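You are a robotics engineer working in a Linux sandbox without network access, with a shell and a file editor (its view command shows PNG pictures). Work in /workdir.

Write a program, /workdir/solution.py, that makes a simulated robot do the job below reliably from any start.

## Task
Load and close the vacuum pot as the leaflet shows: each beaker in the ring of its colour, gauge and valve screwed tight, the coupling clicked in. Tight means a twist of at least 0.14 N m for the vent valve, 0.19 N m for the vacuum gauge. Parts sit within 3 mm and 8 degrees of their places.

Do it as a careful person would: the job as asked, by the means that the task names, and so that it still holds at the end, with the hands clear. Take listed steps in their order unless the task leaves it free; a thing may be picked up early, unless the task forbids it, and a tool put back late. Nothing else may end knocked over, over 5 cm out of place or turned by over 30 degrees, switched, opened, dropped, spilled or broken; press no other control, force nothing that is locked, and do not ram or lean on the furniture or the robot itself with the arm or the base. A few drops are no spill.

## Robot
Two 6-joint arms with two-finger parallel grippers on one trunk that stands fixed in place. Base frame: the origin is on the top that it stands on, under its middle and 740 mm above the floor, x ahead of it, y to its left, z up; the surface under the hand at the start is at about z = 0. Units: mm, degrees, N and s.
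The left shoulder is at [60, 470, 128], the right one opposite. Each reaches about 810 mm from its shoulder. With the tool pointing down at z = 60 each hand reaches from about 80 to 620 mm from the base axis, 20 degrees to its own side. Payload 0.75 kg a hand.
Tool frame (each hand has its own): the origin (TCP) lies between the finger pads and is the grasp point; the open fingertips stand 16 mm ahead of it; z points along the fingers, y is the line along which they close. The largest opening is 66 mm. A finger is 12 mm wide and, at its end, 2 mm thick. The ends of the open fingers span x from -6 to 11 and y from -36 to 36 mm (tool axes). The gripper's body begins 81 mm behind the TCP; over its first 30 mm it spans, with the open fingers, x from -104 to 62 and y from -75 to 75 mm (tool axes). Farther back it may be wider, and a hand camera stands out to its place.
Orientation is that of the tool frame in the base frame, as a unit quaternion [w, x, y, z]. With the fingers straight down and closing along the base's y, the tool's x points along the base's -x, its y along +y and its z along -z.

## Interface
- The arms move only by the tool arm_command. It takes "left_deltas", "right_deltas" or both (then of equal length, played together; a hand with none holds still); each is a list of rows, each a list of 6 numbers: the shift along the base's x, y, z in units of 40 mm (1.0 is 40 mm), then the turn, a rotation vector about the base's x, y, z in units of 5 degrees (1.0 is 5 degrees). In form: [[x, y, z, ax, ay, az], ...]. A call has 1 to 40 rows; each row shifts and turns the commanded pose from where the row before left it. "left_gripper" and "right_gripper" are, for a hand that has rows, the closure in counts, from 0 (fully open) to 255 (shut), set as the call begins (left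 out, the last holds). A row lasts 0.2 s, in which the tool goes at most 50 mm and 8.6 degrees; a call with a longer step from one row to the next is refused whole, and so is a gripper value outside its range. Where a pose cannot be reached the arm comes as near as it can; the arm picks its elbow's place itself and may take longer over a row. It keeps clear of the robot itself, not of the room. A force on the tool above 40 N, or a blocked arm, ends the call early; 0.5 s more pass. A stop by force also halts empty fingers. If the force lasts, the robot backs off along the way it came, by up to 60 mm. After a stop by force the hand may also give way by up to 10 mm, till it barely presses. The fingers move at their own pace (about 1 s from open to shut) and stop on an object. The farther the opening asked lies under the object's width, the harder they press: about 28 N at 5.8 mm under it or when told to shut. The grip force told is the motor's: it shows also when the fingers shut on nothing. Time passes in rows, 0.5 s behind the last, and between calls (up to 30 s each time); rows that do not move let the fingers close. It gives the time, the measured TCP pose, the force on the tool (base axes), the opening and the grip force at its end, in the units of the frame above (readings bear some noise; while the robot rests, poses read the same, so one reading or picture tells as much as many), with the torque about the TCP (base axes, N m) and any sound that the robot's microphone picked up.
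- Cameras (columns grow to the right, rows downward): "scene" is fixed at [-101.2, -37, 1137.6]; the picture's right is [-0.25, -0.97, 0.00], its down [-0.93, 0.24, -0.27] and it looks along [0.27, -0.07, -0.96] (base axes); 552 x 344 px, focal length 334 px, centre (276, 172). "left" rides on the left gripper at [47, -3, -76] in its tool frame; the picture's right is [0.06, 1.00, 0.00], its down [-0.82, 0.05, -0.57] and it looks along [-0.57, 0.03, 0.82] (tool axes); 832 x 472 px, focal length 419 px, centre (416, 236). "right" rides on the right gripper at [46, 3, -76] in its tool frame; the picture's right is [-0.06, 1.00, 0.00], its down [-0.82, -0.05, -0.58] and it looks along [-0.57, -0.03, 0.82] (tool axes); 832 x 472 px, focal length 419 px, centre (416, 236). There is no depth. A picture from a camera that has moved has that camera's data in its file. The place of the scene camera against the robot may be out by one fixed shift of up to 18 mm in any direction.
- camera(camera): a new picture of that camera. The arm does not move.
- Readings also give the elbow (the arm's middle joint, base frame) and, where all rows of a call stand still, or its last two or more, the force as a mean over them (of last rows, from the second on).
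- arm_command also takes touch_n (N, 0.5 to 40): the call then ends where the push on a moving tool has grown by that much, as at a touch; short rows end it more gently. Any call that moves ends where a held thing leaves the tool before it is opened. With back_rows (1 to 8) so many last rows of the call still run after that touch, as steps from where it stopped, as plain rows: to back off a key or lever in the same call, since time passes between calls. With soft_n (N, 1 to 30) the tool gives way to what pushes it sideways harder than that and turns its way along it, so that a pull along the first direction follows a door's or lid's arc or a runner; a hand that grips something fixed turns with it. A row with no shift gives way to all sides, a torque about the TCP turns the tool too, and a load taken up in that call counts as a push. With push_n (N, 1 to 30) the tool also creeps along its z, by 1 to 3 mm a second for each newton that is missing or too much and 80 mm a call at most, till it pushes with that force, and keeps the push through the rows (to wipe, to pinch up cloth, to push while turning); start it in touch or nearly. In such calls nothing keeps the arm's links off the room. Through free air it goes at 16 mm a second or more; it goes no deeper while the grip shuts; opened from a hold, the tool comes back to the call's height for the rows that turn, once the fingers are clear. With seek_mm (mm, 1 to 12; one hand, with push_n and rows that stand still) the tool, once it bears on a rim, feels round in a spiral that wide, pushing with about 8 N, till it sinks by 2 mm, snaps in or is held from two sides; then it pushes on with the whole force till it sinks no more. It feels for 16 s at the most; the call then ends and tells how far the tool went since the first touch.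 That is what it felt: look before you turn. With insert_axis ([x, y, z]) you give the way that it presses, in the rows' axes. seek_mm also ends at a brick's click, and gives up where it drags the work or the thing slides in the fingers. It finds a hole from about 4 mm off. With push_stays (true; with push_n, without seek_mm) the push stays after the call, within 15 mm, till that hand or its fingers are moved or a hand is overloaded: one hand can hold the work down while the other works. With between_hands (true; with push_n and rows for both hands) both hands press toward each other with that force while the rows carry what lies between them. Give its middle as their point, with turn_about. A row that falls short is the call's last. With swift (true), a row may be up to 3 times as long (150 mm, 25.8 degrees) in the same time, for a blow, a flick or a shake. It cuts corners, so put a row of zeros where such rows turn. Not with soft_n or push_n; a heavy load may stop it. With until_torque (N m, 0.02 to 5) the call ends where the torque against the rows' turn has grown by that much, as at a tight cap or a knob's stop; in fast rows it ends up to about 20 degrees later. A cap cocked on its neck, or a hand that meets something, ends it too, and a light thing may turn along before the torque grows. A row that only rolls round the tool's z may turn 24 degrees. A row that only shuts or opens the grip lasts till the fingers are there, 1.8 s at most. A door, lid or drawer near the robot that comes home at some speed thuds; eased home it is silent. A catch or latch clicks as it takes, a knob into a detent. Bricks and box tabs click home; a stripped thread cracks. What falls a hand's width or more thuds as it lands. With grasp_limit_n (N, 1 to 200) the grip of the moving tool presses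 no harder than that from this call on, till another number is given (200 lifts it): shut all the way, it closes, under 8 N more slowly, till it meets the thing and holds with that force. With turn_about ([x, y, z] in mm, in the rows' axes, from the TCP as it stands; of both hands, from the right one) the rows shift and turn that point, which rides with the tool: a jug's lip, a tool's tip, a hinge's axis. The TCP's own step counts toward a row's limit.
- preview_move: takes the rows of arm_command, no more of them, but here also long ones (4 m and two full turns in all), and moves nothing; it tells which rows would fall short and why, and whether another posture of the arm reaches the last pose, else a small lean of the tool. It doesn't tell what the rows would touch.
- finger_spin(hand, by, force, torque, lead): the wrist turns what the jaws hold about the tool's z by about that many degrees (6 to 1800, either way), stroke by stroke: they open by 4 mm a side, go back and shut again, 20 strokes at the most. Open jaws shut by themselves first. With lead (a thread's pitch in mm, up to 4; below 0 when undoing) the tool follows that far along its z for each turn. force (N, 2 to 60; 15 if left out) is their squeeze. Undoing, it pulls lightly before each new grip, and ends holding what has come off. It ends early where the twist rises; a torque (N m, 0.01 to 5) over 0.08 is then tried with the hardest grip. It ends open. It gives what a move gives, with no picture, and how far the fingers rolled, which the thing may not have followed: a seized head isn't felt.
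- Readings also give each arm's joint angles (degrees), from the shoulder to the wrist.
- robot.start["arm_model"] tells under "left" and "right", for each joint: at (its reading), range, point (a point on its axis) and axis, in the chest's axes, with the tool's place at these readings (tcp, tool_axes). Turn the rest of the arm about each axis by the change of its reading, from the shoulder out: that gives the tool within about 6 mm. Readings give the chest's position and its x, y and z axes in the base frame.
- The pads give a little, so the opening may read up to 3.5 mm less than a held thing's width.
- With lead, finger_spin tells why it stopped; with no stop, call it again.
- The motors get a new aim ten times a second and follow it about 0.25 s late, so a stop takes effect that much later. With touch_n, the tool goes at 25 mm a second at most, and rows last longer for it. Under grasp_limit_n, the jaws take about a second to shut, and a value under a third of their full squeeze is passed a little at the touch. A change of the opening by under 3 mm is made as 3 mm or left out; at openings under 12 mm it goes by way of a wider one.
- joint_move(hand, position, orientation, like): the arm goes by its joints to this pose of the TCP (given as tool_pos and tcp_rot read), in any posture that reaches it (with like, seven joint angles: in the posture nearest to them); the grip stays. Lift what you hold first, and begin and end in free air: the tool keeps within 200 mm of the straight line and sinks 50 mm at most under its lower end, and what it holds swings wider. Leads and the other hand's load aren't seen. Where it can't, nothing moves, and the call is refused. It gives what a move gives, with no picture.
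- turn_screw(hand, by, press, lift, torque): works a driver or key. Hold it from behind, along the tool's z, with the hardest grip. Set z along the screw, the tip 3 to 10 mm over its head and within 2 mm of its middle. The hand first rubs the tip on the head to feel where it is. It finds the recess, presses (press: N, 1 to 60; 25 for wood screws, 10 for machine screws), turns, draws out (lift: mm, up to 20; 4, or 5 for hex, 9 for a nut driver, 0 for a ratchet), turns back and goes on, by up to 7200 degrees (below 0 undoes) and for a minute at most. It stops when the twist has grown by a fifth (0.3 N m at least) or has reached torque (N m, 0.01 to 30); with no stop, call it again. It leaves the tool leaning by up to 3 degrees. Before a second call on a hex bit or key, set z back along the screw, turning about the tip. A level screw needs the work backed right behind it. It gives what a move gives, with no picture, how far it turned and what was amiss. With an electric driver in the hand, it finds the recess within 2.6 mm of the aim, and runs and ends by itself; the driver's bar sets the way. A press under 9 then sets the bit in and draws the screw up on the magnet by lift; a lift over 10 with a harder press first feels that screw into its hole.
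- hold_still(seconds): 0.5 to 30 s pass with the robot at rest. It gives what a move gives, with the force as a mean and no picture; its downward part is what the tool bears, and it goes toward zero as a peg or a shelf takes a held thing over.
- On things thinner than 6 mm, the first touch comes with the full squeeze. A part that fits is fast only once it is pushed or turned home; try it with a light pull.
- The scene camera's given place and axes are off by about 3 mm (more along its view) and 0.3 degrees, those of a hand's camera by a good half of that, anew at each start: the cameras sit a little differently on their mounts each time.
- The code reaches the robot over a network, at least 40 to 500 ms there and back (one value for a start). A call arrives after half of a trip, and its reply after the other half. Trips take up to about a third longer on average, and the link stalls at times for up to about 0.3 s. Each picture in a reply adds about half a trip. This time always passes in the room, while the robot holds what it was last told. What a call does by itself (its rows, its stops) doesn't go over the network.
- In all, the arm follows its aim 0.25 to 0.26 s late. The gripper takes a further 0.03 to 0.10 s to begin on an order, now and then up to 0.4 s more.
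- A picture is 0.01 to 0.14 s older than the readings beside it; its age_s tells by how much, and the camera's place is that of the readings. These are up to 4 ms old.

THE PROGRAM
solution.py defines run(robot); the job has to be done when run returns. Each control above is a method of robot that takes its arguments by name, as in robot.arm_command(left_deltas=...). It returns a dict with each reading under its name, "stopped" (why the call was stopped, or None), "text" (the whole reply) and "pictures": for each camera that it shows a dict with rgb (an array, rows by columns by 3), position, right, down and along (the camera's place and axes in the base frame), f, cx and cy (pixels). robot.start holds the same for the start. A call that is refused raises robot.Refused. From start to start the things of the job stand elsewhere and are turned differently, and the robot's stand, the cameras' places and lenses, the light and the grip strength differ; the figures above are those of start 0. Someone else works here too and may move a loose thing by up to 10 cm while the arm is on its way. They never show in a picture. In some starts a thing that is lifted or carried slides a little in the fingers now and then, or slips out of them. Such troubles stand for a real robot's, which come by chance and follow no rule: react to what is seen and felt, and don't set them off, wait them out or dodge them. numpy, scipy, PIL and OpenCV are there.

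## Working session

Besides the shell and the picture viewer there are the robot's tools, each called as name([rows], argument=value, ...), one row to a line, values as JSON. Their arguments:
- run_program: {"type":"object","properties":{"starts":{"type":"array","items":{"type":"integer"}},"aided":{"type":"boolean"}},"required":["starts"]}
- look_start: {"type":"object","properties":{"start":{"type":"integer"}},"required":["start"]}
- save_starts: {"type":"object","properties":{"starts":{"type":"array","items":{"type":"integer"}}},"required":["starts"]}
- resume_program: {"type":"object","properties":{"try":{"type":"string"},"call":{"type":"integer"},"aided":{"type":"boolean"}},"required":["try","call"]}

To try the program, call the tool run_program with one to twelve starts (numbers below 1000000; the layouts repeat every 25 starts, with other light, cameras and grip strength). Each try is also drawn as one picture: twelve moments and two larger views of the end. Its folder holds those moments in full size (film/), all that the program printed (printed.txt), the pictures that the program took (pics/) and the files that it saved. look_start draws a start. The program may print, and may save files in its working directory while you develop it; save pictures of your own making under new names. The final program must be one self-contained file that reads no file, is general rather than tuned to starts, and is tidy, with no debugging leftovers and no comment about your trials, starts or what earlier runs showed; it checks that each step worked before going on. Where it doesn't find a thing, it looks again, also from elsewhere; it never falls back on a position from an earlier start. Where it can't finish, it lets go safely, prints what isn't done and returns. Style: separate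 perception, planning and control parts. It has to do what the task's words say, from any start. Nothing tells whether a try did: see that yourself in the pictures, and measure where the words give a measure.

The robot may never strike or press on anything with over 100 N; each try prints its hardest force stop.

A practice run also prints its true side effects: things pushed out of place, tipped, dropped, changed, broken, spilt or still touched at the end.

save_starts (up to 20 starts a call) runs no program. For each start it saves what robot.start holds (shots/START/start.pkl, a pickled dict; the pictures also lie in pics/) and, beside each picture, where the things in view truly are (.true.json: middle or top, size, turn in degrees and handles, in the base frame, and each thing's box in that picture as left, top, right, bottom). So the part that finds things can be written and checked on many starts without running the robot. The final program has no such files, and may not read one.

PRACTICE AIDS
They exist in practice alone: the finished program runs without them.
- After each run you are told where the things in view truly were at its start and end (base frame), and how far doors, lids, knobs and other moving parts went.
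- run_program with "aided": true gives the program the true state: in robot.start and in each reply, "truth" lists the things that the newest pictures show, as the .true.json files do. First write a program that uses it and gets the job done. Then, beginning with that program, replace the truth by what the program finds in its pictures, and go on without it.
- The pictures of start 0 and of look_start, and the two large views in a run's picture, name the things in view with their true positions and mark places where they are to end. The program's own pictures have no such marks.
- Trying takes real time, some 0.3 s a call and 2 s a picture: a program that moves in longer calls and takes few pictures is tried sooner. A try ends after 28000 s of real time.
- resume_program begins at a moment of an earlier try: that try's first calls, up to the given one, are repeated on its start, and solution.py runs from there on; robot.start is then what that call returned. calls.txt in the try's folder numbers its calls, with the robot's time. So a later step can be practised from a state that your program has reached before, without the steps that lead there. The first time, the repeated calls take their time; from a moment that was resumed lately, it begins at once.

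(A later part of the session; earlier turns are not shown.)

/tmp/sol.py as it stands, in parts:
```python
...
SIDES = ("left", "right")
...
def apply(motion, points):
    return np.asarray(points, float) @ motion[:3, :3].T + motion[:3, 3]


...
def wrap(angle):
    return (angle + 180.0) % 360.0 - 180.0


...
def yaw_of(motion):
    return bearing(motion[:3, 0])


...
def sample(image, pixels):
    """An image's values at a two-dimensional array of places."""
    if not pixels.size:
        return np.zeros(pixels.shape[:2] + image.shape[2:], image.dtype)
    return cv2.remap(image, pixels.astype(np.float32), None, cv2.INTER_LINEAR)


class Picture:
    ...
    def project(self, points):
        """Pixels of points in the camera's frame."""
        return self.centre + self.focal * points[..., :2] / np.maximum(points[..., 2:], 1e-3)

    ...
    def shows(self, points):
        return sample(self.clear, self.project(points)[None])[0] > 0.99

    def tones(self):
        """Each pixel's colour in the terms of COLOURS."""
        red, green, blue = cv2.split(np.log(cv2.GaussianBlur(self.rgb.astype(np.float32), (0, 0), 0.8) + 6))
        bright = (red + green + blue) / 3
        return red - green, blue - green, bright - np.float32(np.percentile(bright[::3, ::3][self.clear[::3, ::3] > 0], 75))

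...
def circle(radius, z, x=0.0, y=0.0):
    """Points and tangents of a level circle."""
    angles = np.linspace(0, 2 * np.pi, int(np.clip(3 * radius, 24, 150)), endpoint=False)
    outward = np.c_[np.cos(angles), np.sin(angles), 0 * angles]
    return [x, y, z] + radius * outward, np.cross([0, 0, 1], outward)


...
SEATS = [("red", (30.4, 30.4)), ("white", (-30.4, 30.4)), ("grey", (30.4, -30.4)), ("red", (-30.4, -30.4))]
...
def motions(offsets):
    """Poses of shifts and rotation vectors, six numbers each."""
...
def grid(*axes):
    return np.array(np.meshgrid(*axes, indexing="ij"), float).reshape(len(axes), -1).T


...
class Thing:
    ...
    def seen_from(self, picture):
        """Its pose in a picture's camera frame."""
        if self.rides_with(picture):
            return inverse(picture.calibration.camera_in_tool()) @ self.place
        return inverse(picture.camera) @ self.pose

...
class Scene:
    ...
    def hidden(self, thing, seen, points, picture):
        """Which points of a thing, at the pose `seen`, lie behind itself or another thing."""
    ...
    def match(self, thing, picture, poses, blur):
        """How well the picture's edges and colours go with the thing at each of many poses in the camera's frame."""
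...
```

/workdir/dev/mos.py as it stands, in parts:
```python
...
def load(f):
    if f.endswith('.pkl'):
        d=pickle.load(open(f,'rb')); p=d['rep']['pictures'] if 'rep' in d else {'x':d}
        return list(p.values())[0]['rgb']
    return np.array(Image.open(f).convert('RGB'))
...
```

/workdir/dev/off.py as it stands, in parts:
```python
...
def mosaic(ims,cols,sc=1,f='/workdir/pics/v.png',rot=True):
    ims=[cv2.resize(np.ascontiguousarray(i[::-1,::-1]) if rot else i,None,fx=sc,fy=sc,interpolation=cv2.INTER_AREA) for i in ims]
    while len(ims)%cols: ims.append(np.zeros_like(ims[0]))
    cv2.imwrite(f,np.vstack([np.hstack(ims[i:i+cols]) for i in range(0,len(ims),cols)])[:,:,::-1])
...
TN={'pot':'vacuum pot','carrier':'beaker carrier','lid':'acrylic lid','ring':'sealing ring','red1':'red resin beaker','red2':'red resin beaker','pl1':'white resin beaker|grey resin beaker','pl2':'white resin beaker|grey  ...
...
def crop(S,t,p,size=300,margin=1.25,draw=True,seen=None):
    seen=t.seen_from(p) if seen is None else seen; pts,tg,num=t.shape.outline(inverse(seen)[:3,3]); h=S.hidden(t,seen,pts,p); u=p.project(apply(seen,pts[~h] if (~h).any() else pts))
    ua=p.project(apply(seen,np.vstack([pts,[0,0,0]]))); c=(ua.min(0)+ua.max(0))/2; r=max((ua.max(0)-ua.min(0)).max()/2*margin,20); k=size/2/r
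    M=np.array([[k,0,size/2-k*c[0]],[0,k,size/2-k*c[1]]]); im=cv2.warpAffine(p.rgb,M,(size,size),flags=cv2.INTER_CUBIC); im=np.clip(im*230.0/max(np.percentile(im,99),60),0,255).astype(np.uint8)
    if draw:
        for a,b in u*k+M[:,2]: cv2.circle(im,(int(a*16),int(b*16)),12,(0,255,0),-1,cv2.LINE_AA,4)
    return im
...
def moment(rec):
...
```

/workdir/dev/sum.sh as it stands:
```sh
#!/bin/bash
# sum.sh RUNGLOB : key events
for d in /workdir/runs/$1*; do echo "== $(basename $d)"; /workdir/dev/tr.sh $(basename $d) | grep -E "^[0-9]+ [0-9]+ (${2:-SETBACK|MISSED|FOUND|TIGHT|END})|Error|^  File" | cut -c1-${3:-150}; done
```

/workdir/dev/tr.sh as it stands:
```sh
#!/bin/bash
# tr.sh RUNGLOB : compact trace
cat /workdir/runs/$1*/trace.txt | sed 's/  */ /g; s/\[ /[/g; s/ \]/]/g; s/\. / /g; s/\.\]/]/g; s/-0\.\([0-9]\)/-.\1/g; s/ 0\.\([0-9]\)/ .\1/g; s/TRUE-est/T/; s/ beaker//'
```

```bash
cd /workdir; cp -r src /tmp/src_2; dev/sum.sh 048 'SETBACK|MISSED|ENTERED|FOUND|TIGHT|END|PLACED' 130 | awk '/MISSED/{n++; if(n>3) next} !/MISSED/{n=0} {print}' | cut -c1-140 | head -190
```

```text
== 048_start119
134 180 ENTERED carrier [0.4 .2 30.2] .5 .1 ins 7.1 grip [0.9 .1 .4] .4
151 195 PLACED carrier [0.4 -.6 0] .0 .2
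213 261 ENTERED red [-1.5 -1.3 7] 1.3 -.0 ins 5.0 grip [-.4 -.4 .2] .5
229 276 PLACED red [-.6 0 0] .0 -.0
294 343 ENTERED white [0.2 -.8 6.4] .7 .0 ins 5.6 grip [-.1 -.4 -.5] .3
306 354 PLACED white [-.5 .1 0] .0 .0
364 414 ENTERED grey [0.3 -.3 6.7] .7 .0 ins 5.3 grip [-.3 -.1 -.4] .7
378 428 PLACED grey [0.2 .1 0] .0 .0
439 489 ENTERED red [-1.2 .6 6.4] .7 -.0 ins 5.6 grip [-1.1 -.3 .3] .3
449 498 PLACED red [-1.1 .1 0] .0 -.0
526 573 MISSED sealing ring [0.5 .3 4.9] .7 .0 ins .1 grip [6.1 86.5 1.1] .8
558 598 MISSED sealing ring [-.6 -.6 4.1] .3 .0 ins .9 grip [5.8 86.6 1] .8
585 618 MISSED sealing ring [-1 1 4.1] .3 .0 ins .9 grip [5.9 86.5 .9] 1.3
734 735 SETBACK the sealing ring does not enter its place
763 758 MISSED sealing ring [-.9 -2.2 4.6] .1 .0 ins .4 grip [6.5 86.5 .2] .7
800 786 MISSED sealing ring [0.7 .9 2.2] 1.7 .0 ins 2.8 grip [6.9 86.6 -.6] 1.5
821 804 MISSED sealing ring [-2.4 -.6 4.9] .1 .0 ins .1 grip [6.7 86.6 -.6] 1.4
964 915 SETBACK the sealing ring does not enter its place
1002 946 MISSED sealing ring [-4.2 1.6 4.5] .1 .0 ins .5 grip [6.2 86.4 -.3] 2.2
1031 968 MISSED sealing ring [2.3 .7 3.2] 1.6 .0 ins 1.8 grip [6 86.3 -2.5] 2.7
1048 982 MISSED sealing ring [-2.9 -2.1 4.8] .2 .0 ins .2 grip [5.8 86.2 -2.2] 2.5
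1197 1098 SETBACK the sealing ring does not enter its place
1251 1141 ENTERED sealing ring [0.2 1.6 .8] .9 .0 ins 4.2 grip [6.8 86.4 -.4] 1.6
1262 1150 PLACED sealing ring [0.2 .9 0] .0 .0
1373 1251 ENTERED lid [-.5 -1.1 1.4] .7 -.2 ins 4.6 grip [-0 .2 -.1] .1
1385 1262 PLACED lid [-.1 -1.6 0] .0 -.4
1443 1325 ENTERED vacuum gauge [-.6 .3 7] .8 .0 ins 3.0 grip [0.1 -.3 -.2] .6
1518 1419 TIGHT vacuum gauge 1462 1.47 8 9 9 9 7 1 7 12 13 11 12 10 11 10 13 15 23 30 35 33 34 39 34 40
1522 1423 PLACED vacuum gauge [0.4 -0 0] .0 .0
1574 1480 ENTERED vent valve [0.2 -.4 6.9] 1.1 .0 ins 3.1 grip [-.2 -.1 -.3] .8
1637 1558 TIGHT vent valve 1466 1.54 6 5 3 3 2 3 9 3 5 9 8 8 5 10 5 6 2 9 20 19 18 25 21 28
1641 1562 PLACED vent valve [0 -.2 0] .0 .0
1685 1613 MISSED hose coupling [-.3 -.5 13.1] .5 -.0 ins .9 grip [2.8 -.2 1.9] 21.7
1712 1636 MISSED hose coupling [-.1 .1 13.6] .4 -.0 ins .4 grip [3 -.2 1.6] 22.1
1744 1665 MISSED hose coupling [0.7 0 13.1] .6 -.0 ins .9 grip [2.9 -.2 1.8] 22.2
1839 1745 SETBACK the hose coupling does not enter its place
1867 1771 MISSED hose coupling [-.5 -1.2 13.2] .2 -.0 ins .8 grip [2.8 -.2 1.9] 22.2
1905 1804 MISSED hose coupling [2.2 -.3 15.2] .8 -.0 ins -1.2 grip [3.4 -.3 .4] 21.8
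1913 1811 SETBACK the hose coupling is not where it was
1933 1830 SETBACK the hose coupling is not where it was
1987 1880 MISSED hose coupling [0.9 1.7 14.1] .6 -.0 ins -.1 grip [1.9 -.6 1] 18.5
2008 1895 MISSED hose coupling [0.9 -.6 13.9] .2 -.0 ins .1 grip [2 -.7 1] 18.2
2037 1918 MISSED hose coupling [1.2 -2.2 14.1] .7 -.0 ins -.1 grip [1.9 -.7 1] 18.3
2171 2027 SETBACK the hose coupling does not enter its place
2203 2053 MISSED hose coupling [-.5 .8 14.4] .1 -.0 ins -.4 grip [2 -.8 .8] 18.7
2227 2072 MISSED hose coupling [2.4 .4 14.4] .3 -.0 ins -.4 grip [2 -.7 .8] 18.8
2250 2091 MISSED hose coupling [-1 -.8 14.4] .2 -.0 ins -.4 grip [2.1 -.7 .7] 18.9
2298 2128 ENTERED hose coupling [-2.7 4 9.2] 5.1 -.0 ins 4.8 grip [2.6 -.5 1.7] 25.0
2330 2161 PLACED hose coupling [-1.5 -.9 0] .0 .0
2334 2170 END real 2534 cpu 110
== 048_start120
107 198 MISSED carrier [0.4 -.5 37] .4 .1 ins .3 grip [-.2 -0 .5] .1
131 222 ENTERED carrier [-.4 .7 32.2] .3 -.7 ins 5.1 grip [-.2 -0 .7] .2
152 247 PLACED carrier [-.6 .7 0] .0 -.0
209 324 ENTERED red [0.1 -.7 6] .9 .0 ins 6.0 grip [-.5 -.2 -.1] .2
225 344 PLACED red [-.3 .3 0] .0 .0
324 472 ENTERED white [1 -.4 6.6] .9 .0 ins 5.4 grip [-.4 -.1 -.2] .4
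339 491 PLACED white [0.4 1 -0] .0 .0
400 574 ENTERED grey [0.2 -1.7 3.9] 1.2 .0 ins 8.1 grip [-.6 .1 -.1] 1.4
416 593 PLACED grey [0.8 .5 0] .0 .0
468 662 ENTERED red [-1 -1.4 6.2] 1.1 -.0 ins 5.8 grip [-.5 .1 -1] .3
479 675 PLACED red [0.2 1.2 0] .0 -.0
552 766 ENTERED sealing ring [0.6 -.8 .4] .5 -.0 ins 4.6 grip [5.9 86.7 1.1] .5
563 779 PLACED sealing ring [1.1 -.8 0] .0 -.0
647 886 ENTERED lid [-1.1 .5 1] .6 .1 ins 5.0 grip [-.5 .1 -.1] .7
659 900 PLACED lid [-1.3 -.5 0] .0 .4
714 981 MISSED vacuum gauge [1 1.9 9.9] .4 .0 ins .1 grip [0.3 -0 -0] .5
751 1022 ENTERED vacuum gauge [-.6 .1 6.7] .7 .0 ins 3.3 grip [0.2 -0 0] .6
819 1127 TIGHT vacuum gauge 1440 1.68 4 10 7 6 6 7 7 10 8 14 18 20 23 26 28 28 31 35 41
823 1133 PLACED vacuum gauge [0.4 0 0] .0 .0
866 1196 MISSED vent valve [1 1.8 10.1] 1.0 .0 ins -.1 grip [-.2 .2 .2] 1.2
890 1224 MISSED vent valve [-.2 -.9 13.9] .6 .0 ins -3.9 grip [-.2 .2 0] 1.3
919 1256 ENTERED vent valve [-.5 .2 6.1] .3 .0 ins 3.9 grip [-.1 .2 -0] 1.2
986 1360 TIGHT vent valve 1450 1.54 5 6 1 5 8 3 6 10 4 7 5 5 7 11 17 17 18 18 25 28
990 1365 PLACED vent valve [-.4 .1 0] .0 .0
1036 1429 ENTERED hose coupling [-.1 -.2 9.8] .7 .0 ins 4.2 grip [3.3 -0 .6] 14.7
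1067 1470 PLACED hose coupling [-0 -.2 -0] .0 -.0
1069 1476 END real 1555 cpu 63
== 048_start122
163 236 MISSED carrier [0.1 .2 38.7] .7 .2 ins -1.4 grip [0.8 -.1 1] .2
194 262 MISSED carrier [-.6 .1 35.7] .8 -.6 ins 1.6 grip [0.9 -.3 .7] .2
227 293 MISSED carrier [-1 .6 37.9] .8 1.6 ins -.6 grip [0.9 -.4 .8] .4
360 410 SETBACK the carrier does not enter its place
434 476 MISSED carrier [-.5 .8 36.1] .2 -.0 ins 1.2 grip [0.9 -.6 .8] .7
468 505 MISSED carrier [-.9 2 36.3] .4 2.6 ins 1.0 grip [0.8 -.8 .7] .8
498 532 MISSED carrier [-.2 .8 36.8] .2 -2.8 ins .5 grip [0.8 -.8 .8] .7
672 691 SETBACK the carrier does not enter its place
716 732 MISSED carrier [-.6 -.1 36.5] .0 -.8 ins .8 grip [0.8 -.8 .7] .5
744 757 MISSED carrier [-.5 -.1 36.6] .2 2.6 ins .7 grip [0.8 -.8 .7] .6
772 780 MISSED carrier [-.3 .5 36.3] .4 .7 ins 1.0 grip [0.7 -.8 .6] .6
966 958 SETBACK the carrier does not enter its place
1016 1001 MISSED carrier [-0 .3 35.9] .3 3.0 ins 1.4 grip [0.7 -.8 .4] 1.7
1051 1032 MISSED carrier [0 .2 36.4] .6 -2.1 ins .9 grip [0.6 -.9 .4] 1.7
1085 1062 MISSED carrier [-.3 .1 36.3] .5 .1 ins 1.0 grip [0.6 -.9 .3] 1.6
1217 1178 SETBACK the carrier does not enter its place
1244 1203 MISSED carrier [-0 -.5 37] .1 1.0 ins .3 grip [0.6 -.8 .1] 1.7
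1265 1220 MISSED carrier [0.4 -.7 36.8] .0 2.6 ins .5 grip [0.6 -.8 .2] 1.7
1291 1243 MISSED carrier [0.5 -.3 36.5] .3 2.5 ins .8 grip [0.6 -.8 .2] 1.7
1422 1353 SETBACK the carrier does not enter its place
1459 1387 MISSED carrier [-.4 -.7 36.7] .2 .2 ins .6 grip [0.6 -.9 -0] 1.8
1482 1408 MISSED carrier [-.1 -.8 36.6] .3 3.0 ins .7 grip [0.6 -.9 .1] 2.0
1513 1433 MISSED carrier [-.3 -.1 35.9] .7 -2.3 ins 1.4 grip [0.6 -1 .2] 2.1
1681 1586 SETBACK the carrier does not enter its place
1720 1622 MISSED carrier [-.7 -.1 36.3] .1 .0 ins 1.0 grip [0.4 -.9 .1] 3.2
1754 1651 MISSED carrier [-.6 -.3 36.3] .6 .2 ins 1.0 grip [0.4 -.9 -.1] 3.3
1815 1710 MISSED carrier [-.8 0 36.1] .8 -2.7 ins 1.2 grip [0.3 -.9 -.1] 3.3
2012 1887 SETBACK the carrier does not enter its place
2048 1920 MISSED carrier [-.3 -1.3 36.7] .3 -.9 ins .6 grip [0.1 -.9 -.1] 4.7
2083 1951 MISSED carrier [0.4 -1.7 36.1] .6 .2 ins 1.2 grip [0 -.9 -.1] 4.9
2119 1984 MISSED carrier [-.1 -1.3 35.9] .9 -2.9 ins 1.4 grip [0 -.9 -.1] 4.9
2332 2183 SETBACK the carrier does not enter its place
2337 2188 SETBACK the carrier could not be fitted
2357 2231 END real 2350 cpu 89
== 048_start123
117 166 ENTERED carrier [0.8 1.2 31.6] .6 .1 ins 5.7 grip [0.2 .4 -.5] .3
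137 183 PLACED carrier [0.5 -.1 0] .0 .2
186 235 ENTERED red [-1 -2.2 5.7] 1.0 .0 ins 6.3 grip [0.3 -.2 -.9] .1
199 246 PLACED red [0.5 -.2 -0] .0 .0
259 308 ENTERED white [-0 -.8 3.4] 1.1 .0 ins 8.6 grip [-.3 0 .2] .6
274 322 PLACED white [0.4 .6 0] .0 .0
324 375 ENTERED grey [-0 -.5 7.7] .6 .0 ins 4.3 grip [0.1 0 -.9] .5
339 388 PLACED grey [0.3 -.1 0] .0 .0
394 444 ENTERED red [-.8 -1.5 4.3] 1.3 .0 ins 7.7 grip [-1 -.2 -.3] .2
407 457 PLACED red [0 .8 0] .0 .0
462 514 MISSED sealing ring [1.1 .1 4.9] .5 -.0 ins .1 grip [5.7 86.8 .9] .4
497 539 ENTERED sealing ring [-1.1 .3 1.9] .3 -.0 ins 3.1 grip [5.9 86.8 1.2] .7
508 548 PLACED sealing ring [-1 -.3 0] .0 -.0
581 618 MISSED lid [-.3 1.4 3.9] .6 -.3 ins 2.1 grip [-.4 .7 -.5] .4
608 638 MISSED lid [0.6 -2.2 4.4] .7 -.2 ins 1.6 grip [-.3 .7 -.6] .3
642 665 MISSED lid [0.6 1.1 4.5] .5 .1 ins 1.5 grip [-.4 .7 -.7] .3
676 692 ENTERED lid [-1.3 -2.1 .8] .3 .0 ins 5.2 grip [-.5 .7 -.6] .5
688 702 PLACED lid [-.5 -2.6 0] .0 .3
708 728 SETBACK the right arm was stopped: stopped in row 7 (right hand): the held thing left the tool; the commanded pose is now 
749 788 SETBACK the vacuum gauge is nowhere to be seen
788 871 SETBACK the vacuum gauge is nowhere to be seen
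827 950 SETBACK the vacuum gauge is nowhere to be seen
866 1029 SETBACK the vacuum gauge is nowhere to be seen
905 1107 SETBACK the vacuum gauge is nowhere to be seen
944 1187 SETBACK the vacuum gauge is nowhere to be seen
983 1267 SETBACK the vacuum gauge is nowhere to be seen
983 1267 SETBACK the vacuum gauge could not be fitted
984 1280 END real 1284 cpu 109
== 048_start124
219 340 ENTERED carrier [0.4 .8 31.6] 1.1 -.1 ins 5.7 grip [-.2 .4 .5] .0
236 362 PLACED carrier [1 -.5 -0] .0 -.3
295 445 ENTERED red [-.4 -.4 6.1] .8 -.0 ins 5.9 grip [-0 0 -0] .2
309 463 PLACED red [-.4 .3 -0] .0 -.0
414 607 ENTERED white [0 -1.1 4.5] 1.1 .0 ins 7.5 grip [-.2 -.1 -1.2] .3
428 626 PLACED white [0 .1 0] .0 .0
483 702 ENTERED grey [0.8 .2 5.1] .6 .0 ins 6.9 grip [-.4 0 .3] .3
493 715 PLACED grey [0 1.3 -0] .0 .0
550 796 ENTERED red [-.9 -1.1 7.2] 1.2 .0 ins 4.8 grip [0.1 -.2 -.1] .3
558 806 SETBACK the red is caught above its seat
586 842 MISSED red [-.1 .2 12.7] .5 .0 ins -.7 grip [0.1 -.2 -.2] .3
608 867 ENTERED red [-.1 -1.1 5.5] 1.5 .0 ins 6.5 grip [0.1 -.2 -.2] .3
624 887 PLACED red [-0 -1.1 0] .0 .0
683 967 MISSED sealing ring [0.1 .1 2] .9 .0 ins 3.0 grip [7 86.3 1.5] .4
711 1002 MISSED sealing ring [0.5 -1.2 5.2] .1 .0 ins -.2 grip [6.9 86.4 1.8] .6
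744 1038 ENTERED sealing ring [-.3 1 -.1] .1 .0 ins 5.1 grip [7.2 86.3 1.8] .8
755 1051 PLACED sealing ring [-.2 .4 0] .0 .0
830 1153 MISSED lid [0.2 -.1 3.4] .4 -.1 ins 2.6 grip [-0 .6 -.3] .3
864 1192 MISSED lid [-.6 1.3 4.8] .6 -.1 ins 1.2 grip [0.1 .6 -.3] .2
888 1221 MISSED lid [-.2 -1.3 5.4] .4 .1 ins .6 grip [0 .6 -.3] .2
1005 1353 ENTERED lid [0.4 -2.3 1.4] .6 -.0 ins 4.6 grip [-0 .8 -.1] .5
1016 1366 PLACED lid [1.1 -1.6 0] .0 .4
1069 1447 MISSED vacuum gauge [0.4 1 9.7] .5 .0 ins .3 grip [0.4 -.1 .6] .5
1101 1484 ENTERED vacuum gauge [-.3 .4 7] .2 .0 ins 3.0 grip [0.3 -.1 .6] .6
1182 1611 TIGHT vacuum gauge 1460 1.68 8 4 8 7 5 7 5 8 1 5 4 8 9 8 14 18 17 25 26 28 30 31 37 41
1186 1616 PLACED vacuum gauge [0.6 0 -0] .0 .0
1243 1701 MISSED vent valve [0.3 0 9.8] .4 .0 ins .2 grip [0.1 -0 11.1] .7
1275 1740 MISSED vent valve [-.7 -.1 10.6] .3 .0 ins -.6 grip [0.2 -.1 10.9] .7
1306 1778 MISSED vent valve [0.3 2.4 10.7] .6 .0 ins -.7 grip [0.2 -.1 10.9] .6
1334 1810 ENTERED vent valve [0.4 .2 7.8] .6 .0 ins 2.2 grip [0.3 -.1 10.9] .7
1414 1936 TIGHT vent valve 1464 1.54 5 5 7 5 7 10 10 5 8 3 8 5 10 7 12 15 6 14 21 19 22 18 27 26
1418 1941 PLACED vent valve [0.2 -.3 -0] .0 .0
1466 2011 ENTERED hose coupling [0.4 .1 11.1] 1.3 -.0 ins 2.9 grip [3.6 0 .2] 15.2
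1494 2051 PLACED hose coupling [-.1 -.2 0] .0 -.0
1496 2056 END real 2091 cpu 71
== 048_start125
126 204 ENTERED carrier [0.5 -.4 30.6] .4 .1 ins 6.7 grip [0.9 -.3 -.1] .2
147 228 PLACED carrier [1 -.8 0] .0 .0
160 247 SETBACK the red is not where it was
175 271 FOUND red [218.8 -257 8.8] T [-6.8 -0 -.8] y0 t0 z8
226 335 ENTERED red [-.3 -1.2 6.2] .5 .0 ins 5.8 grip [-.6 -0 1] .3
239 350 PLACED red [-.6 .1 0] .0 .0
260 380 SETBACK the right arm was stopped: stopped in row 5 (right hand): the held thing left the tool; the commanded pose is now 
275 402 FOUND white [173.1 -313 7.9] T [-8.1 1 .1] y0 t0 z8
319 462 ENTERED white [-.3 -.9 4.7] .8 .0 ins 7.3 grip [0.5 -.3 -.3] .4
333 479 PLACED white [-.7 -.2 0] .0 .0
```

```bash
cd /workdir; cat dev/j.py; python dev/j.py 048_start119 515 530; python dev/j.py 048_start119 548 560; python dev/j.py 048_start124 820 832;  python dev/j.py 048_start124 855 866
```

```text
import sys; sys.argv,A=sys.argv[:1],sys.argv[1:]
exec(open('/workdir/dev/lag.py').read().split("if __name__")[0])
F=lambda v:' '.join(('%5.2f'%x).replace('0.',' .').replace('- .',' -.') if abs(x)>=0.045 else '    .' for x in v)
for r in rows([A[0]]):
    if any(int(a)<=r['n']<=int(b) for a,b in zip(A[1::2],A[2::2])): print(r['n'],r['nm'].ljust(6),F(r['ask'][:5]),'|',F(r['dq'][:5]),'|',F(r['dx']),'|',F(r['b']))
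515 sink       .   .94     .     .     . |     .  -.06   .11     .  -.31 |   .30   .56     . |     .  -.06  -.11     .  -.06
516 sink       .  1.15  -.11     .   .32 |     .     .     .     .   .23 |  -.26  -.87  -.07 |     .  -.06  -.11     .  -.06
517 sink       .  1.31  -.13     .   .08 |     .     .     .     .     . |     .   .08  -.09 |     .  -.06  -.11     .  -.06
518 sink       .  1.44  -.12     .   .10 |     .   .07     .     .     . |   .09     .  -.44 |     .  -.06  -.11     .  -.06
519 sink       .  1.53  -.10     .   .07 |     .   .07     .     .  -.16 |   .06   .63  -.46 |     .  -.06  -.11     .  -.06
520 sink       .  1.61  -.08     .   .23 |     .   .49   .06     .   .26 |  -.54 -1.35 -4.52 |     .  -.06  -.11     .  -.06
521 sink       .   .94     .     .     . |     .   .06  -.07     .   .08 |     .     .  -.14 |     .  -.06  -.11     .  -.06
522 sink       .  1.03   .07     .  -.08 |     .     .     .     .     . |   .12   .05  -.07 |     .  -.06  -.11     .  -.06
523 sink       .  1.15   .11     .  -.11 |     .   .13     .     .     . |     .   .08 -1.14 |     .  -.06  -.11     .  -.06
524 sink       .  1.17   .11     .  -.07 |     .     .     .     .  -.07 |   .09   .32  -.17 |     .  -.06  -.11     .  -.06
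525 sink       .  1.28   .14     .     . |     .     .   .08     .  -.10 |     .     .  -.41 |     .  -.06  -.11     .  -.06
526 sink       .  1.44   .05     .   .11 |     .     .   .07     .     . |  -.14  -.10  -.21 |     .  -.06  -.11     .  -.06
527 relax      .     .     .     .     . |     .   .05  -.05  -.18   .11 |   .38  -.39  -.18 |     .  -.06  -.11     .  -.06
528 back_o     . -1.76   .05     .     . |     .  -.25  -.05   .12   .20 |  -.59  -.06  2.41 |     .  -.06  -.11     .  -.06
529 back_o     . -1.75   .10     .     . |     .  -.29  -.11     .   .25 |   .25  -.36  3.01 |     .  -.06  -.11     .  -.06
530 back_o     . -1.61   .21     .     . |     .  -.22     .     .   .07 |  -.27   .15  2.09 |     .  -.06  -.11     .  -.06
548 sink       .  1.23     .     .     . |     .     .     .     .  -.10 |   .24   .36  -.12 |     .  -.06  -.12     .  -.10
549 sink       .  1.35     .     .   .13 |     .     .     .     .     . |     .     .  -.18 |     .  -.06  -.12     .  -.10
550 sink       .  1.49     .     .   .14 |     .     .     .     .  -.11 |     .   .28  -.08 |     .  -.06  -.12     .  -.10
551 sink       .  1.65     .     .   .25 |     .   .61     .     .   .30 |  -.40 -1.12 -5.01 |     .  -.06  -.12     .  -.10
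552 sink       .   .94     .     .     . |     .     .     .     .   .09 |  -.12  -.23     . |     .  -.06  -.12     .  -.10
553 sink       .  1.08     .     .  -.09 |     .     .  -.06     .   .09 |     .  -.07   .05 |     .  -.06  -.12     .  -.10
554 sink       .  1.20   .08     .  -.19 |     .     .     .     .  -.16 |   .20   .43     . |     .  -.06  -.12     .  -.10
555 sink       .  1.36   .06     .     . |     .   .07     .     .  -.09 |   .09   .38  -.45 |     .  -.06  -.12     .  -.10
556 sink       .  1.45   .08     .   .07 |     .     .     .     .     . |   .09     .  -.09 |     .  -.06  -.12     .  -.10
557 sink       .  1.59   .08     .   .08 |     .   .13  -.08     .     . |   .11   .31  -.67 |     .  -.06  -.12     .  -.10
558 sink       .  1.61   .16     .   .08 |     .   .05  -.06     .   .08 |     .  -.06  -.14 |     .  -.06  -.12     .  -.10
559 relax      .     .     .     .     . |     .   .09  -.05  -.07   .05 |   .13     .  -.49 |     .  -.06  -.12     .  -.10
560 back_o     . -1.86   .05     .     . |     .  -.93     .  -.10  -.12 |   .69   .54  7.85 |     .  -.06  -.12     .  -.10
820 sink       .  1.16     .     .     . |     .     .     .     .     . |     .     .  -.18 |     .  -.28  -.12     .     .
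821 sink       .  1.29     .     .     . |     .   .06     .     .     . |   .16   .06  -.57 |     .  -.28  -.12     .     .
822 sink       .  1.37     .     .     . |     .   .23     .     .     . |  -.14     . -2.10 |     .  -.28  -.12     .     .
823 sink       .  1.29     .     .     . |     .   .05     .     .     . |     .     .  -.35 |     .  -.28  -.12     .     .
824 sink       .  1.38     .     .     . |     .     .     .     .     . |  -.09     .  -.46 |     .  -.28  -.12     .     .
825 sink       .  1.49     .     .     . |     .   .07   .05     .  -.13 |   .08  -.24  -.92 |     .  -.28  -.12     .     .
826 sink       .  1.56  -.07     .   .13 |     .   .12  -.09     .     . |   .18  -.27  -.61 |     .  -.28  -.12     .     .
827 sink       .  1.58     .     .   .12 |     .     .     .     .     . |     .     .  -.09 |     .  -.28  -.12     .     .
828 relax      .     .     .     .     . |     .     .     .     .  -.05 |   .18  -.25     . |     .  -.28  -.12     .     .
831 relax      .     .     .     .     . |     .     .     .     .  -.11 |  -.09  -.43   .05 |     .  -.28  -.12     .     .
832 back_o     . -2.14     .     .     . |     .  -.39     .     .   .09 |     .   .25  3.51 |     .  -.28  -.12     .     .
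855 sink       .  1.12   .06     .  -.10 |     .     .     .     .   .05 |  -.11     .     . |     .  -.31  -.10     .  -.07
856 sink       .  1.25   .10     .  -.15 |     .     .     .     .  -.07 |     .  -.13  -.21 |     .  -.31  -.10     .  -.07
857 sink       .  1.39   .07     .  -.08 |     .   .16     .     .  -.10 |   .30  -.24 -1.41 |     .  -.31  -.10     .  -.07
858 sink       .  1.38   .07     .     . |     .   .09     .     .   .11 |  -.29   .32  -.81 |     .  -.31  -.10     .  -.07
859 sink       .  1.43   .08     .  -.10 |     .     .     .     .  -.10 |   .08  -.35  -.21 |     .  -.31  -.10     .  -.07
860 sink       .  1.55   .08     .     . |     .     .     .     .     . |  -.14  -.11  -.18 |     .  -.31  -.10     .  -.07
861 sink       .  1.68   .08     .     . |     .     .     .   .06     . |     .  -.19  -.16 |     .  -.31  -.10     .  -.07
862 relax      .     .     .     .     . |     .     .  -.08   .12   .11 |  -.27     .   .19 |     .  -.31  -.10     .  -.07
865 relax      .     .     .     .     . |     .     .  -.05     .     . |   .22  -.15   .35 |     .  -.31  -.10     .  -.07
866 back_o     . -1.97   .05     .     . |     .  -.17     .  -.07     . |   .29     .  1.45 |     .  -.31  -.10     .  -.07
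```

```bash
cd /workdir; export OMP_NUM_THREADS=1 OPENBLAS_NUM_THREADS=1; cat > /tmp/e1.py <<'E'
exec(open('/workdir/dev/off.py').read())
def tone(S,t,pts,p,ch,q=50):
    seen=t.seen_from(p); P=apply(seen,pts); shown=p.shows(P)&~S.hidden(t,seen,pts+[0,0,.5],p)&(P[:,2]>10)
    if shown.mean()<.5: return np.nan
    return np.percentile(sample(p.tones()[ch],p.project(P[shown])[None]),q)
for d in sorted(glob.glob('/workdir/runs/04[348]_*')):
    run=os.path.basename(d); f=open(d+'/log.pk','rb'); recs=[pickle.load(f) for i in range(17)]
    st=recs[16][4]; C=[];Ld=[];Pt=[];tr={}
    for n,side,sh,t,s0 in recs[:16]:
        st2=dict(st,cal={s:st['cal'][s][:5]+(66,) for s in SIDES})
        S,T,p=moment((n,side,sh,t,st2))
        for x in t: tr[x['name']]=x
        C.append(tone(S,T['carrier'],circle(19.6,16,*SEATS[1][1])[0],p,2)-tone(S,T['carrier'],circle(19.6,16,*SEATS[2][1])[0],p,2))
        Ld.append(tone(S,T['lid'],circle(7.6,44,0,60)[0],p,0)-tone(S,T['lid'],circle(7.6,44,0,-60)[0],p,0))
        rib=circle(2,45.6,73.5,0)[0]
        Pt.append(tone(S,T['pot'],rib*[-1,1,1],p,2)-tone(S,T['pot'],rib,p,2))
    F=lambda v:np.round([x for x in v if np.isfinite(x)],2)
    print(run,[round(wrap(tr[TN[k]]['yaw']+90-yaw_of(T[k].pose))) for k in ('carrier','lid','pot')],F(C),F(Ld),F(Pt))
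E
python /tmp/e1.py
```

```text
Traceback (most recent call last):
  File "/tmp/e1.py", line 7, in <module>
    run=os.path.basename(d); f=open(d+'/log.pk','rb'); recs=[pickle.load(f) for i in range(17)]
                                                             ~~~~~~~~~~~^^^
EOFError: Ran out of input
```

```bash
cd /workdir; export OMP_NUM_THREADS=1 OPENBLAS_NUM_THREADS=1; sed -i "s|run=os.path.basename(d); f=open(d+'/log.pk','rb'); recs=\[pickle.load(f) for i in range(17)\]|run=os.path.basename(d); f=open(d+'/log.pk','rb')\n    try: recs=[pickle.load(f) for i in range(17)]\n    except EOFError: continue|" /tmp/e1.py; python /tmp/e1.py
```

```text
043_start117 [0, 0, 0] [0.64 0.48 0.51 0.5  0.41] [1.36 1.15 1.35 1.21] [0.17 0.24]
044_start118 [0, 0, 0] [0.51] [1.23 0.72 1.21 1.28] [-0.03  0.03  0.12 -0.2 ]
044_start119 [0, 0, 0] [0.68 0.58 0.6 ] [1.29 0.66 1.02 1.38 1.48] [ 0.06 -0.01  0.94  0.01]
044_start120 [0, 0, 0] [0.48 0.34] [1.14 0.7  1.13] [0.36 1.46]
044_start121 [1, 1, 1] [0.55 0.49 0.44 0.42] [1.29 0.77 1.2  1.37 1.25] [ 0.31 -0.06  0.15 -0.18]
048_start119 [0, 0, 0] [0.68 0.59 0.59] [1.28 0.68 1.02 1.39 1.47] [-0.07 -0.01  0.69 -0.02]
048_start120 [0, 0, 0] [0.47 0.33] [1.12 0.71 1.14] [0.55 1.45]
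048_start122 [-180, 1, 0] [-0.31 -0.29 -0.28] [1.46 1.31 1.47 1.5 ] [-0.08 -0.02  0.34 -0.05]
048_start123 [0, 0, 0] [0.62 0.53] [0.98 0.7  1.03 1.2  1.17] [-0.09  1.17]
048_start124 [-1, -1, -1] [0.41 0.38 0.37] [0.91 0.37 0.82 1.06 1.2 ] [1.21 0.91 0.16]
048_start125 [-1, -1, -1] [0.66 0.59] [1.27 0.62 1.08] [ 0.48  0.02  0.45 -0.14]
```

```bash
cd /workdir; export OMP_NUM_THREADS=1 OPENBLAS_NUM_THREADS=1; cat > /tmp/e2.py <<'E'
exec(open('/workdir/dev/off.py').read())
def tone(S,t,pts,p,ch,q=50):
    seen=t.seen_from(p); P=apply(seen,pts); shown=p.shows(P)&~S.hidden(t,seen,pts+[0,0,.5],p)&(P[:,2]>10)
    if shown.mean()<.3: return np.nan
    return np.percentile(sample(p.tones()[ch],p.project(P[shown])[None]),q)
ims=[]
for d in sorted(glob.glob('/workdir/runs/04[348]_*')):
    run=os.path.basename(d); f=open(d+'/log.pk','rb')
    try: recs=[pickle.load(f) for i in range(20)]
    except EOFError: continue
    C=[]
    for r in recs[16:]:
        S,T,p=moment(r)
        C.append(tone(S,T['carrier'],circle(19.6,16,*SEATS[1][1])[0],p,2)-tone(S,T['carrier'],circle(19.6,16,*SEATS[2][1])[0],p,2))
    st=recs[16][4]; sc=0; A=np.arange(0,360,3.); C2=[]
    for n,side,sh,t,s0 in recs[:16]:
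        st2=dict(st,cal={s:st['cal'][s][:5]+(66,) for s in SIDES})
        S,T,p=moment((n,side,sh,t,st2))
        sc=sc+S.match(T['pot'],p,T['pot'].seen_from(p)@motions(grid(0,0,0,0,0,A)),1.0)
        C2.append(tone(S,T['carrier'],circle(19.6,16,*SEATS[1][1])[0],p,2)-tone(S,T['carrier'],circle(19.6,16,*SEATS[2][1])[0],p,2))
    sc-=np.median(sc); o=np.abs(wrap(A))>9
    print(run,np.round(C,2),'pot %.2f other %.2f at %d'%(sc[~o].max(),sc[o].max(),A[o][np.argmax(sc[o])]),np.round([x for x in C2 if np.isfinite(x)],2))
E
python /tmp/e2.py
```

```text
043_start117 [0.68 0.67 1.07  nan] pot 0.33 other 0.16 at 177 [0.64 0.48 0.37 0.51 0.5  0.41]
044_start118 [0.63 0.69 1.08  nan] pot 0.74 other 0.13 at 174 [0.36 0.63 0.35 0.51]
044_start119 [0.73 0.74 1.15  nan] pot 0.64 other 0.12 at 168 [0.48 0.68 0.58 0.6 ]
044_start120 [0.63 0.65 1.01  nan] pot 0.27 other 0.17 at 150 [0.39 0.46 0.31 0.48 0.34]
044_start121 [0.63 0.72 1.01  nan] pot 0.62 other 0.23 at 171 [0.55 0.49 0.44 0.42 0.34]
048_start119 [0.74 0.8  1.16  nan] pot 0.62 other 0.12 at 159 [0.48 0.68 0.59 0.59]
048_start120 [0.64 0.62 1.01  nan] pot 0.23 other 0.18 at 153 [0.39 0.47 0.3  0.47 0.33]
048_start122 [-0.33 -0.36 -0.41   nan] pot 0.68 other 0.14 at 150 [-0.31 -0.29 -0.28]
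048_start123 [0.65 0.75 0.98  nan] pot 0.38 other 0.22 at 168 [0.62 0.46 0.53 0.53 0.46]
048_start124 [0.57 0.56 0.87  nan] pot 0.28 other 0.17 at 159 [0.27 0.41 0.38 0.38 0.37]
048_start125 [0.68 0.7   nan  nan] pot 0.72 other 0.17 at 180 [0.66 0.58 0.53 0.59 0.53]
```

```bash
cd /workdir; export OMP_NUM_THREADS=1 OPENBLAS_NUM_THREADS=1; cat > /tmp/e3.py <<'E'
exec(open('/workdir/dev/off.py').read())
ims=[]
for run in ('048_start120','048_start124'):
    f=open('/workdir/runs/'+run+'/log.pk','rb'); recs=[pickle.load(f) for i in range(17)]
    st=recs[16][4]
    for n,side,sh,t,s0 in [recs[i] for i in (3,4,5,11,12,13)]:
        st2=dict(st,cal={s:st['cal'][s][:5]+(66,) for s in SIDES})
        S,T,p=moment((n,side,sh,t,st2))
        ims.append(crop(S,T['pot'],p,330,1.1,draw=False))
mosaic(ims,4)
E
python /tmp/e3.py
```

```text
(no output)
```

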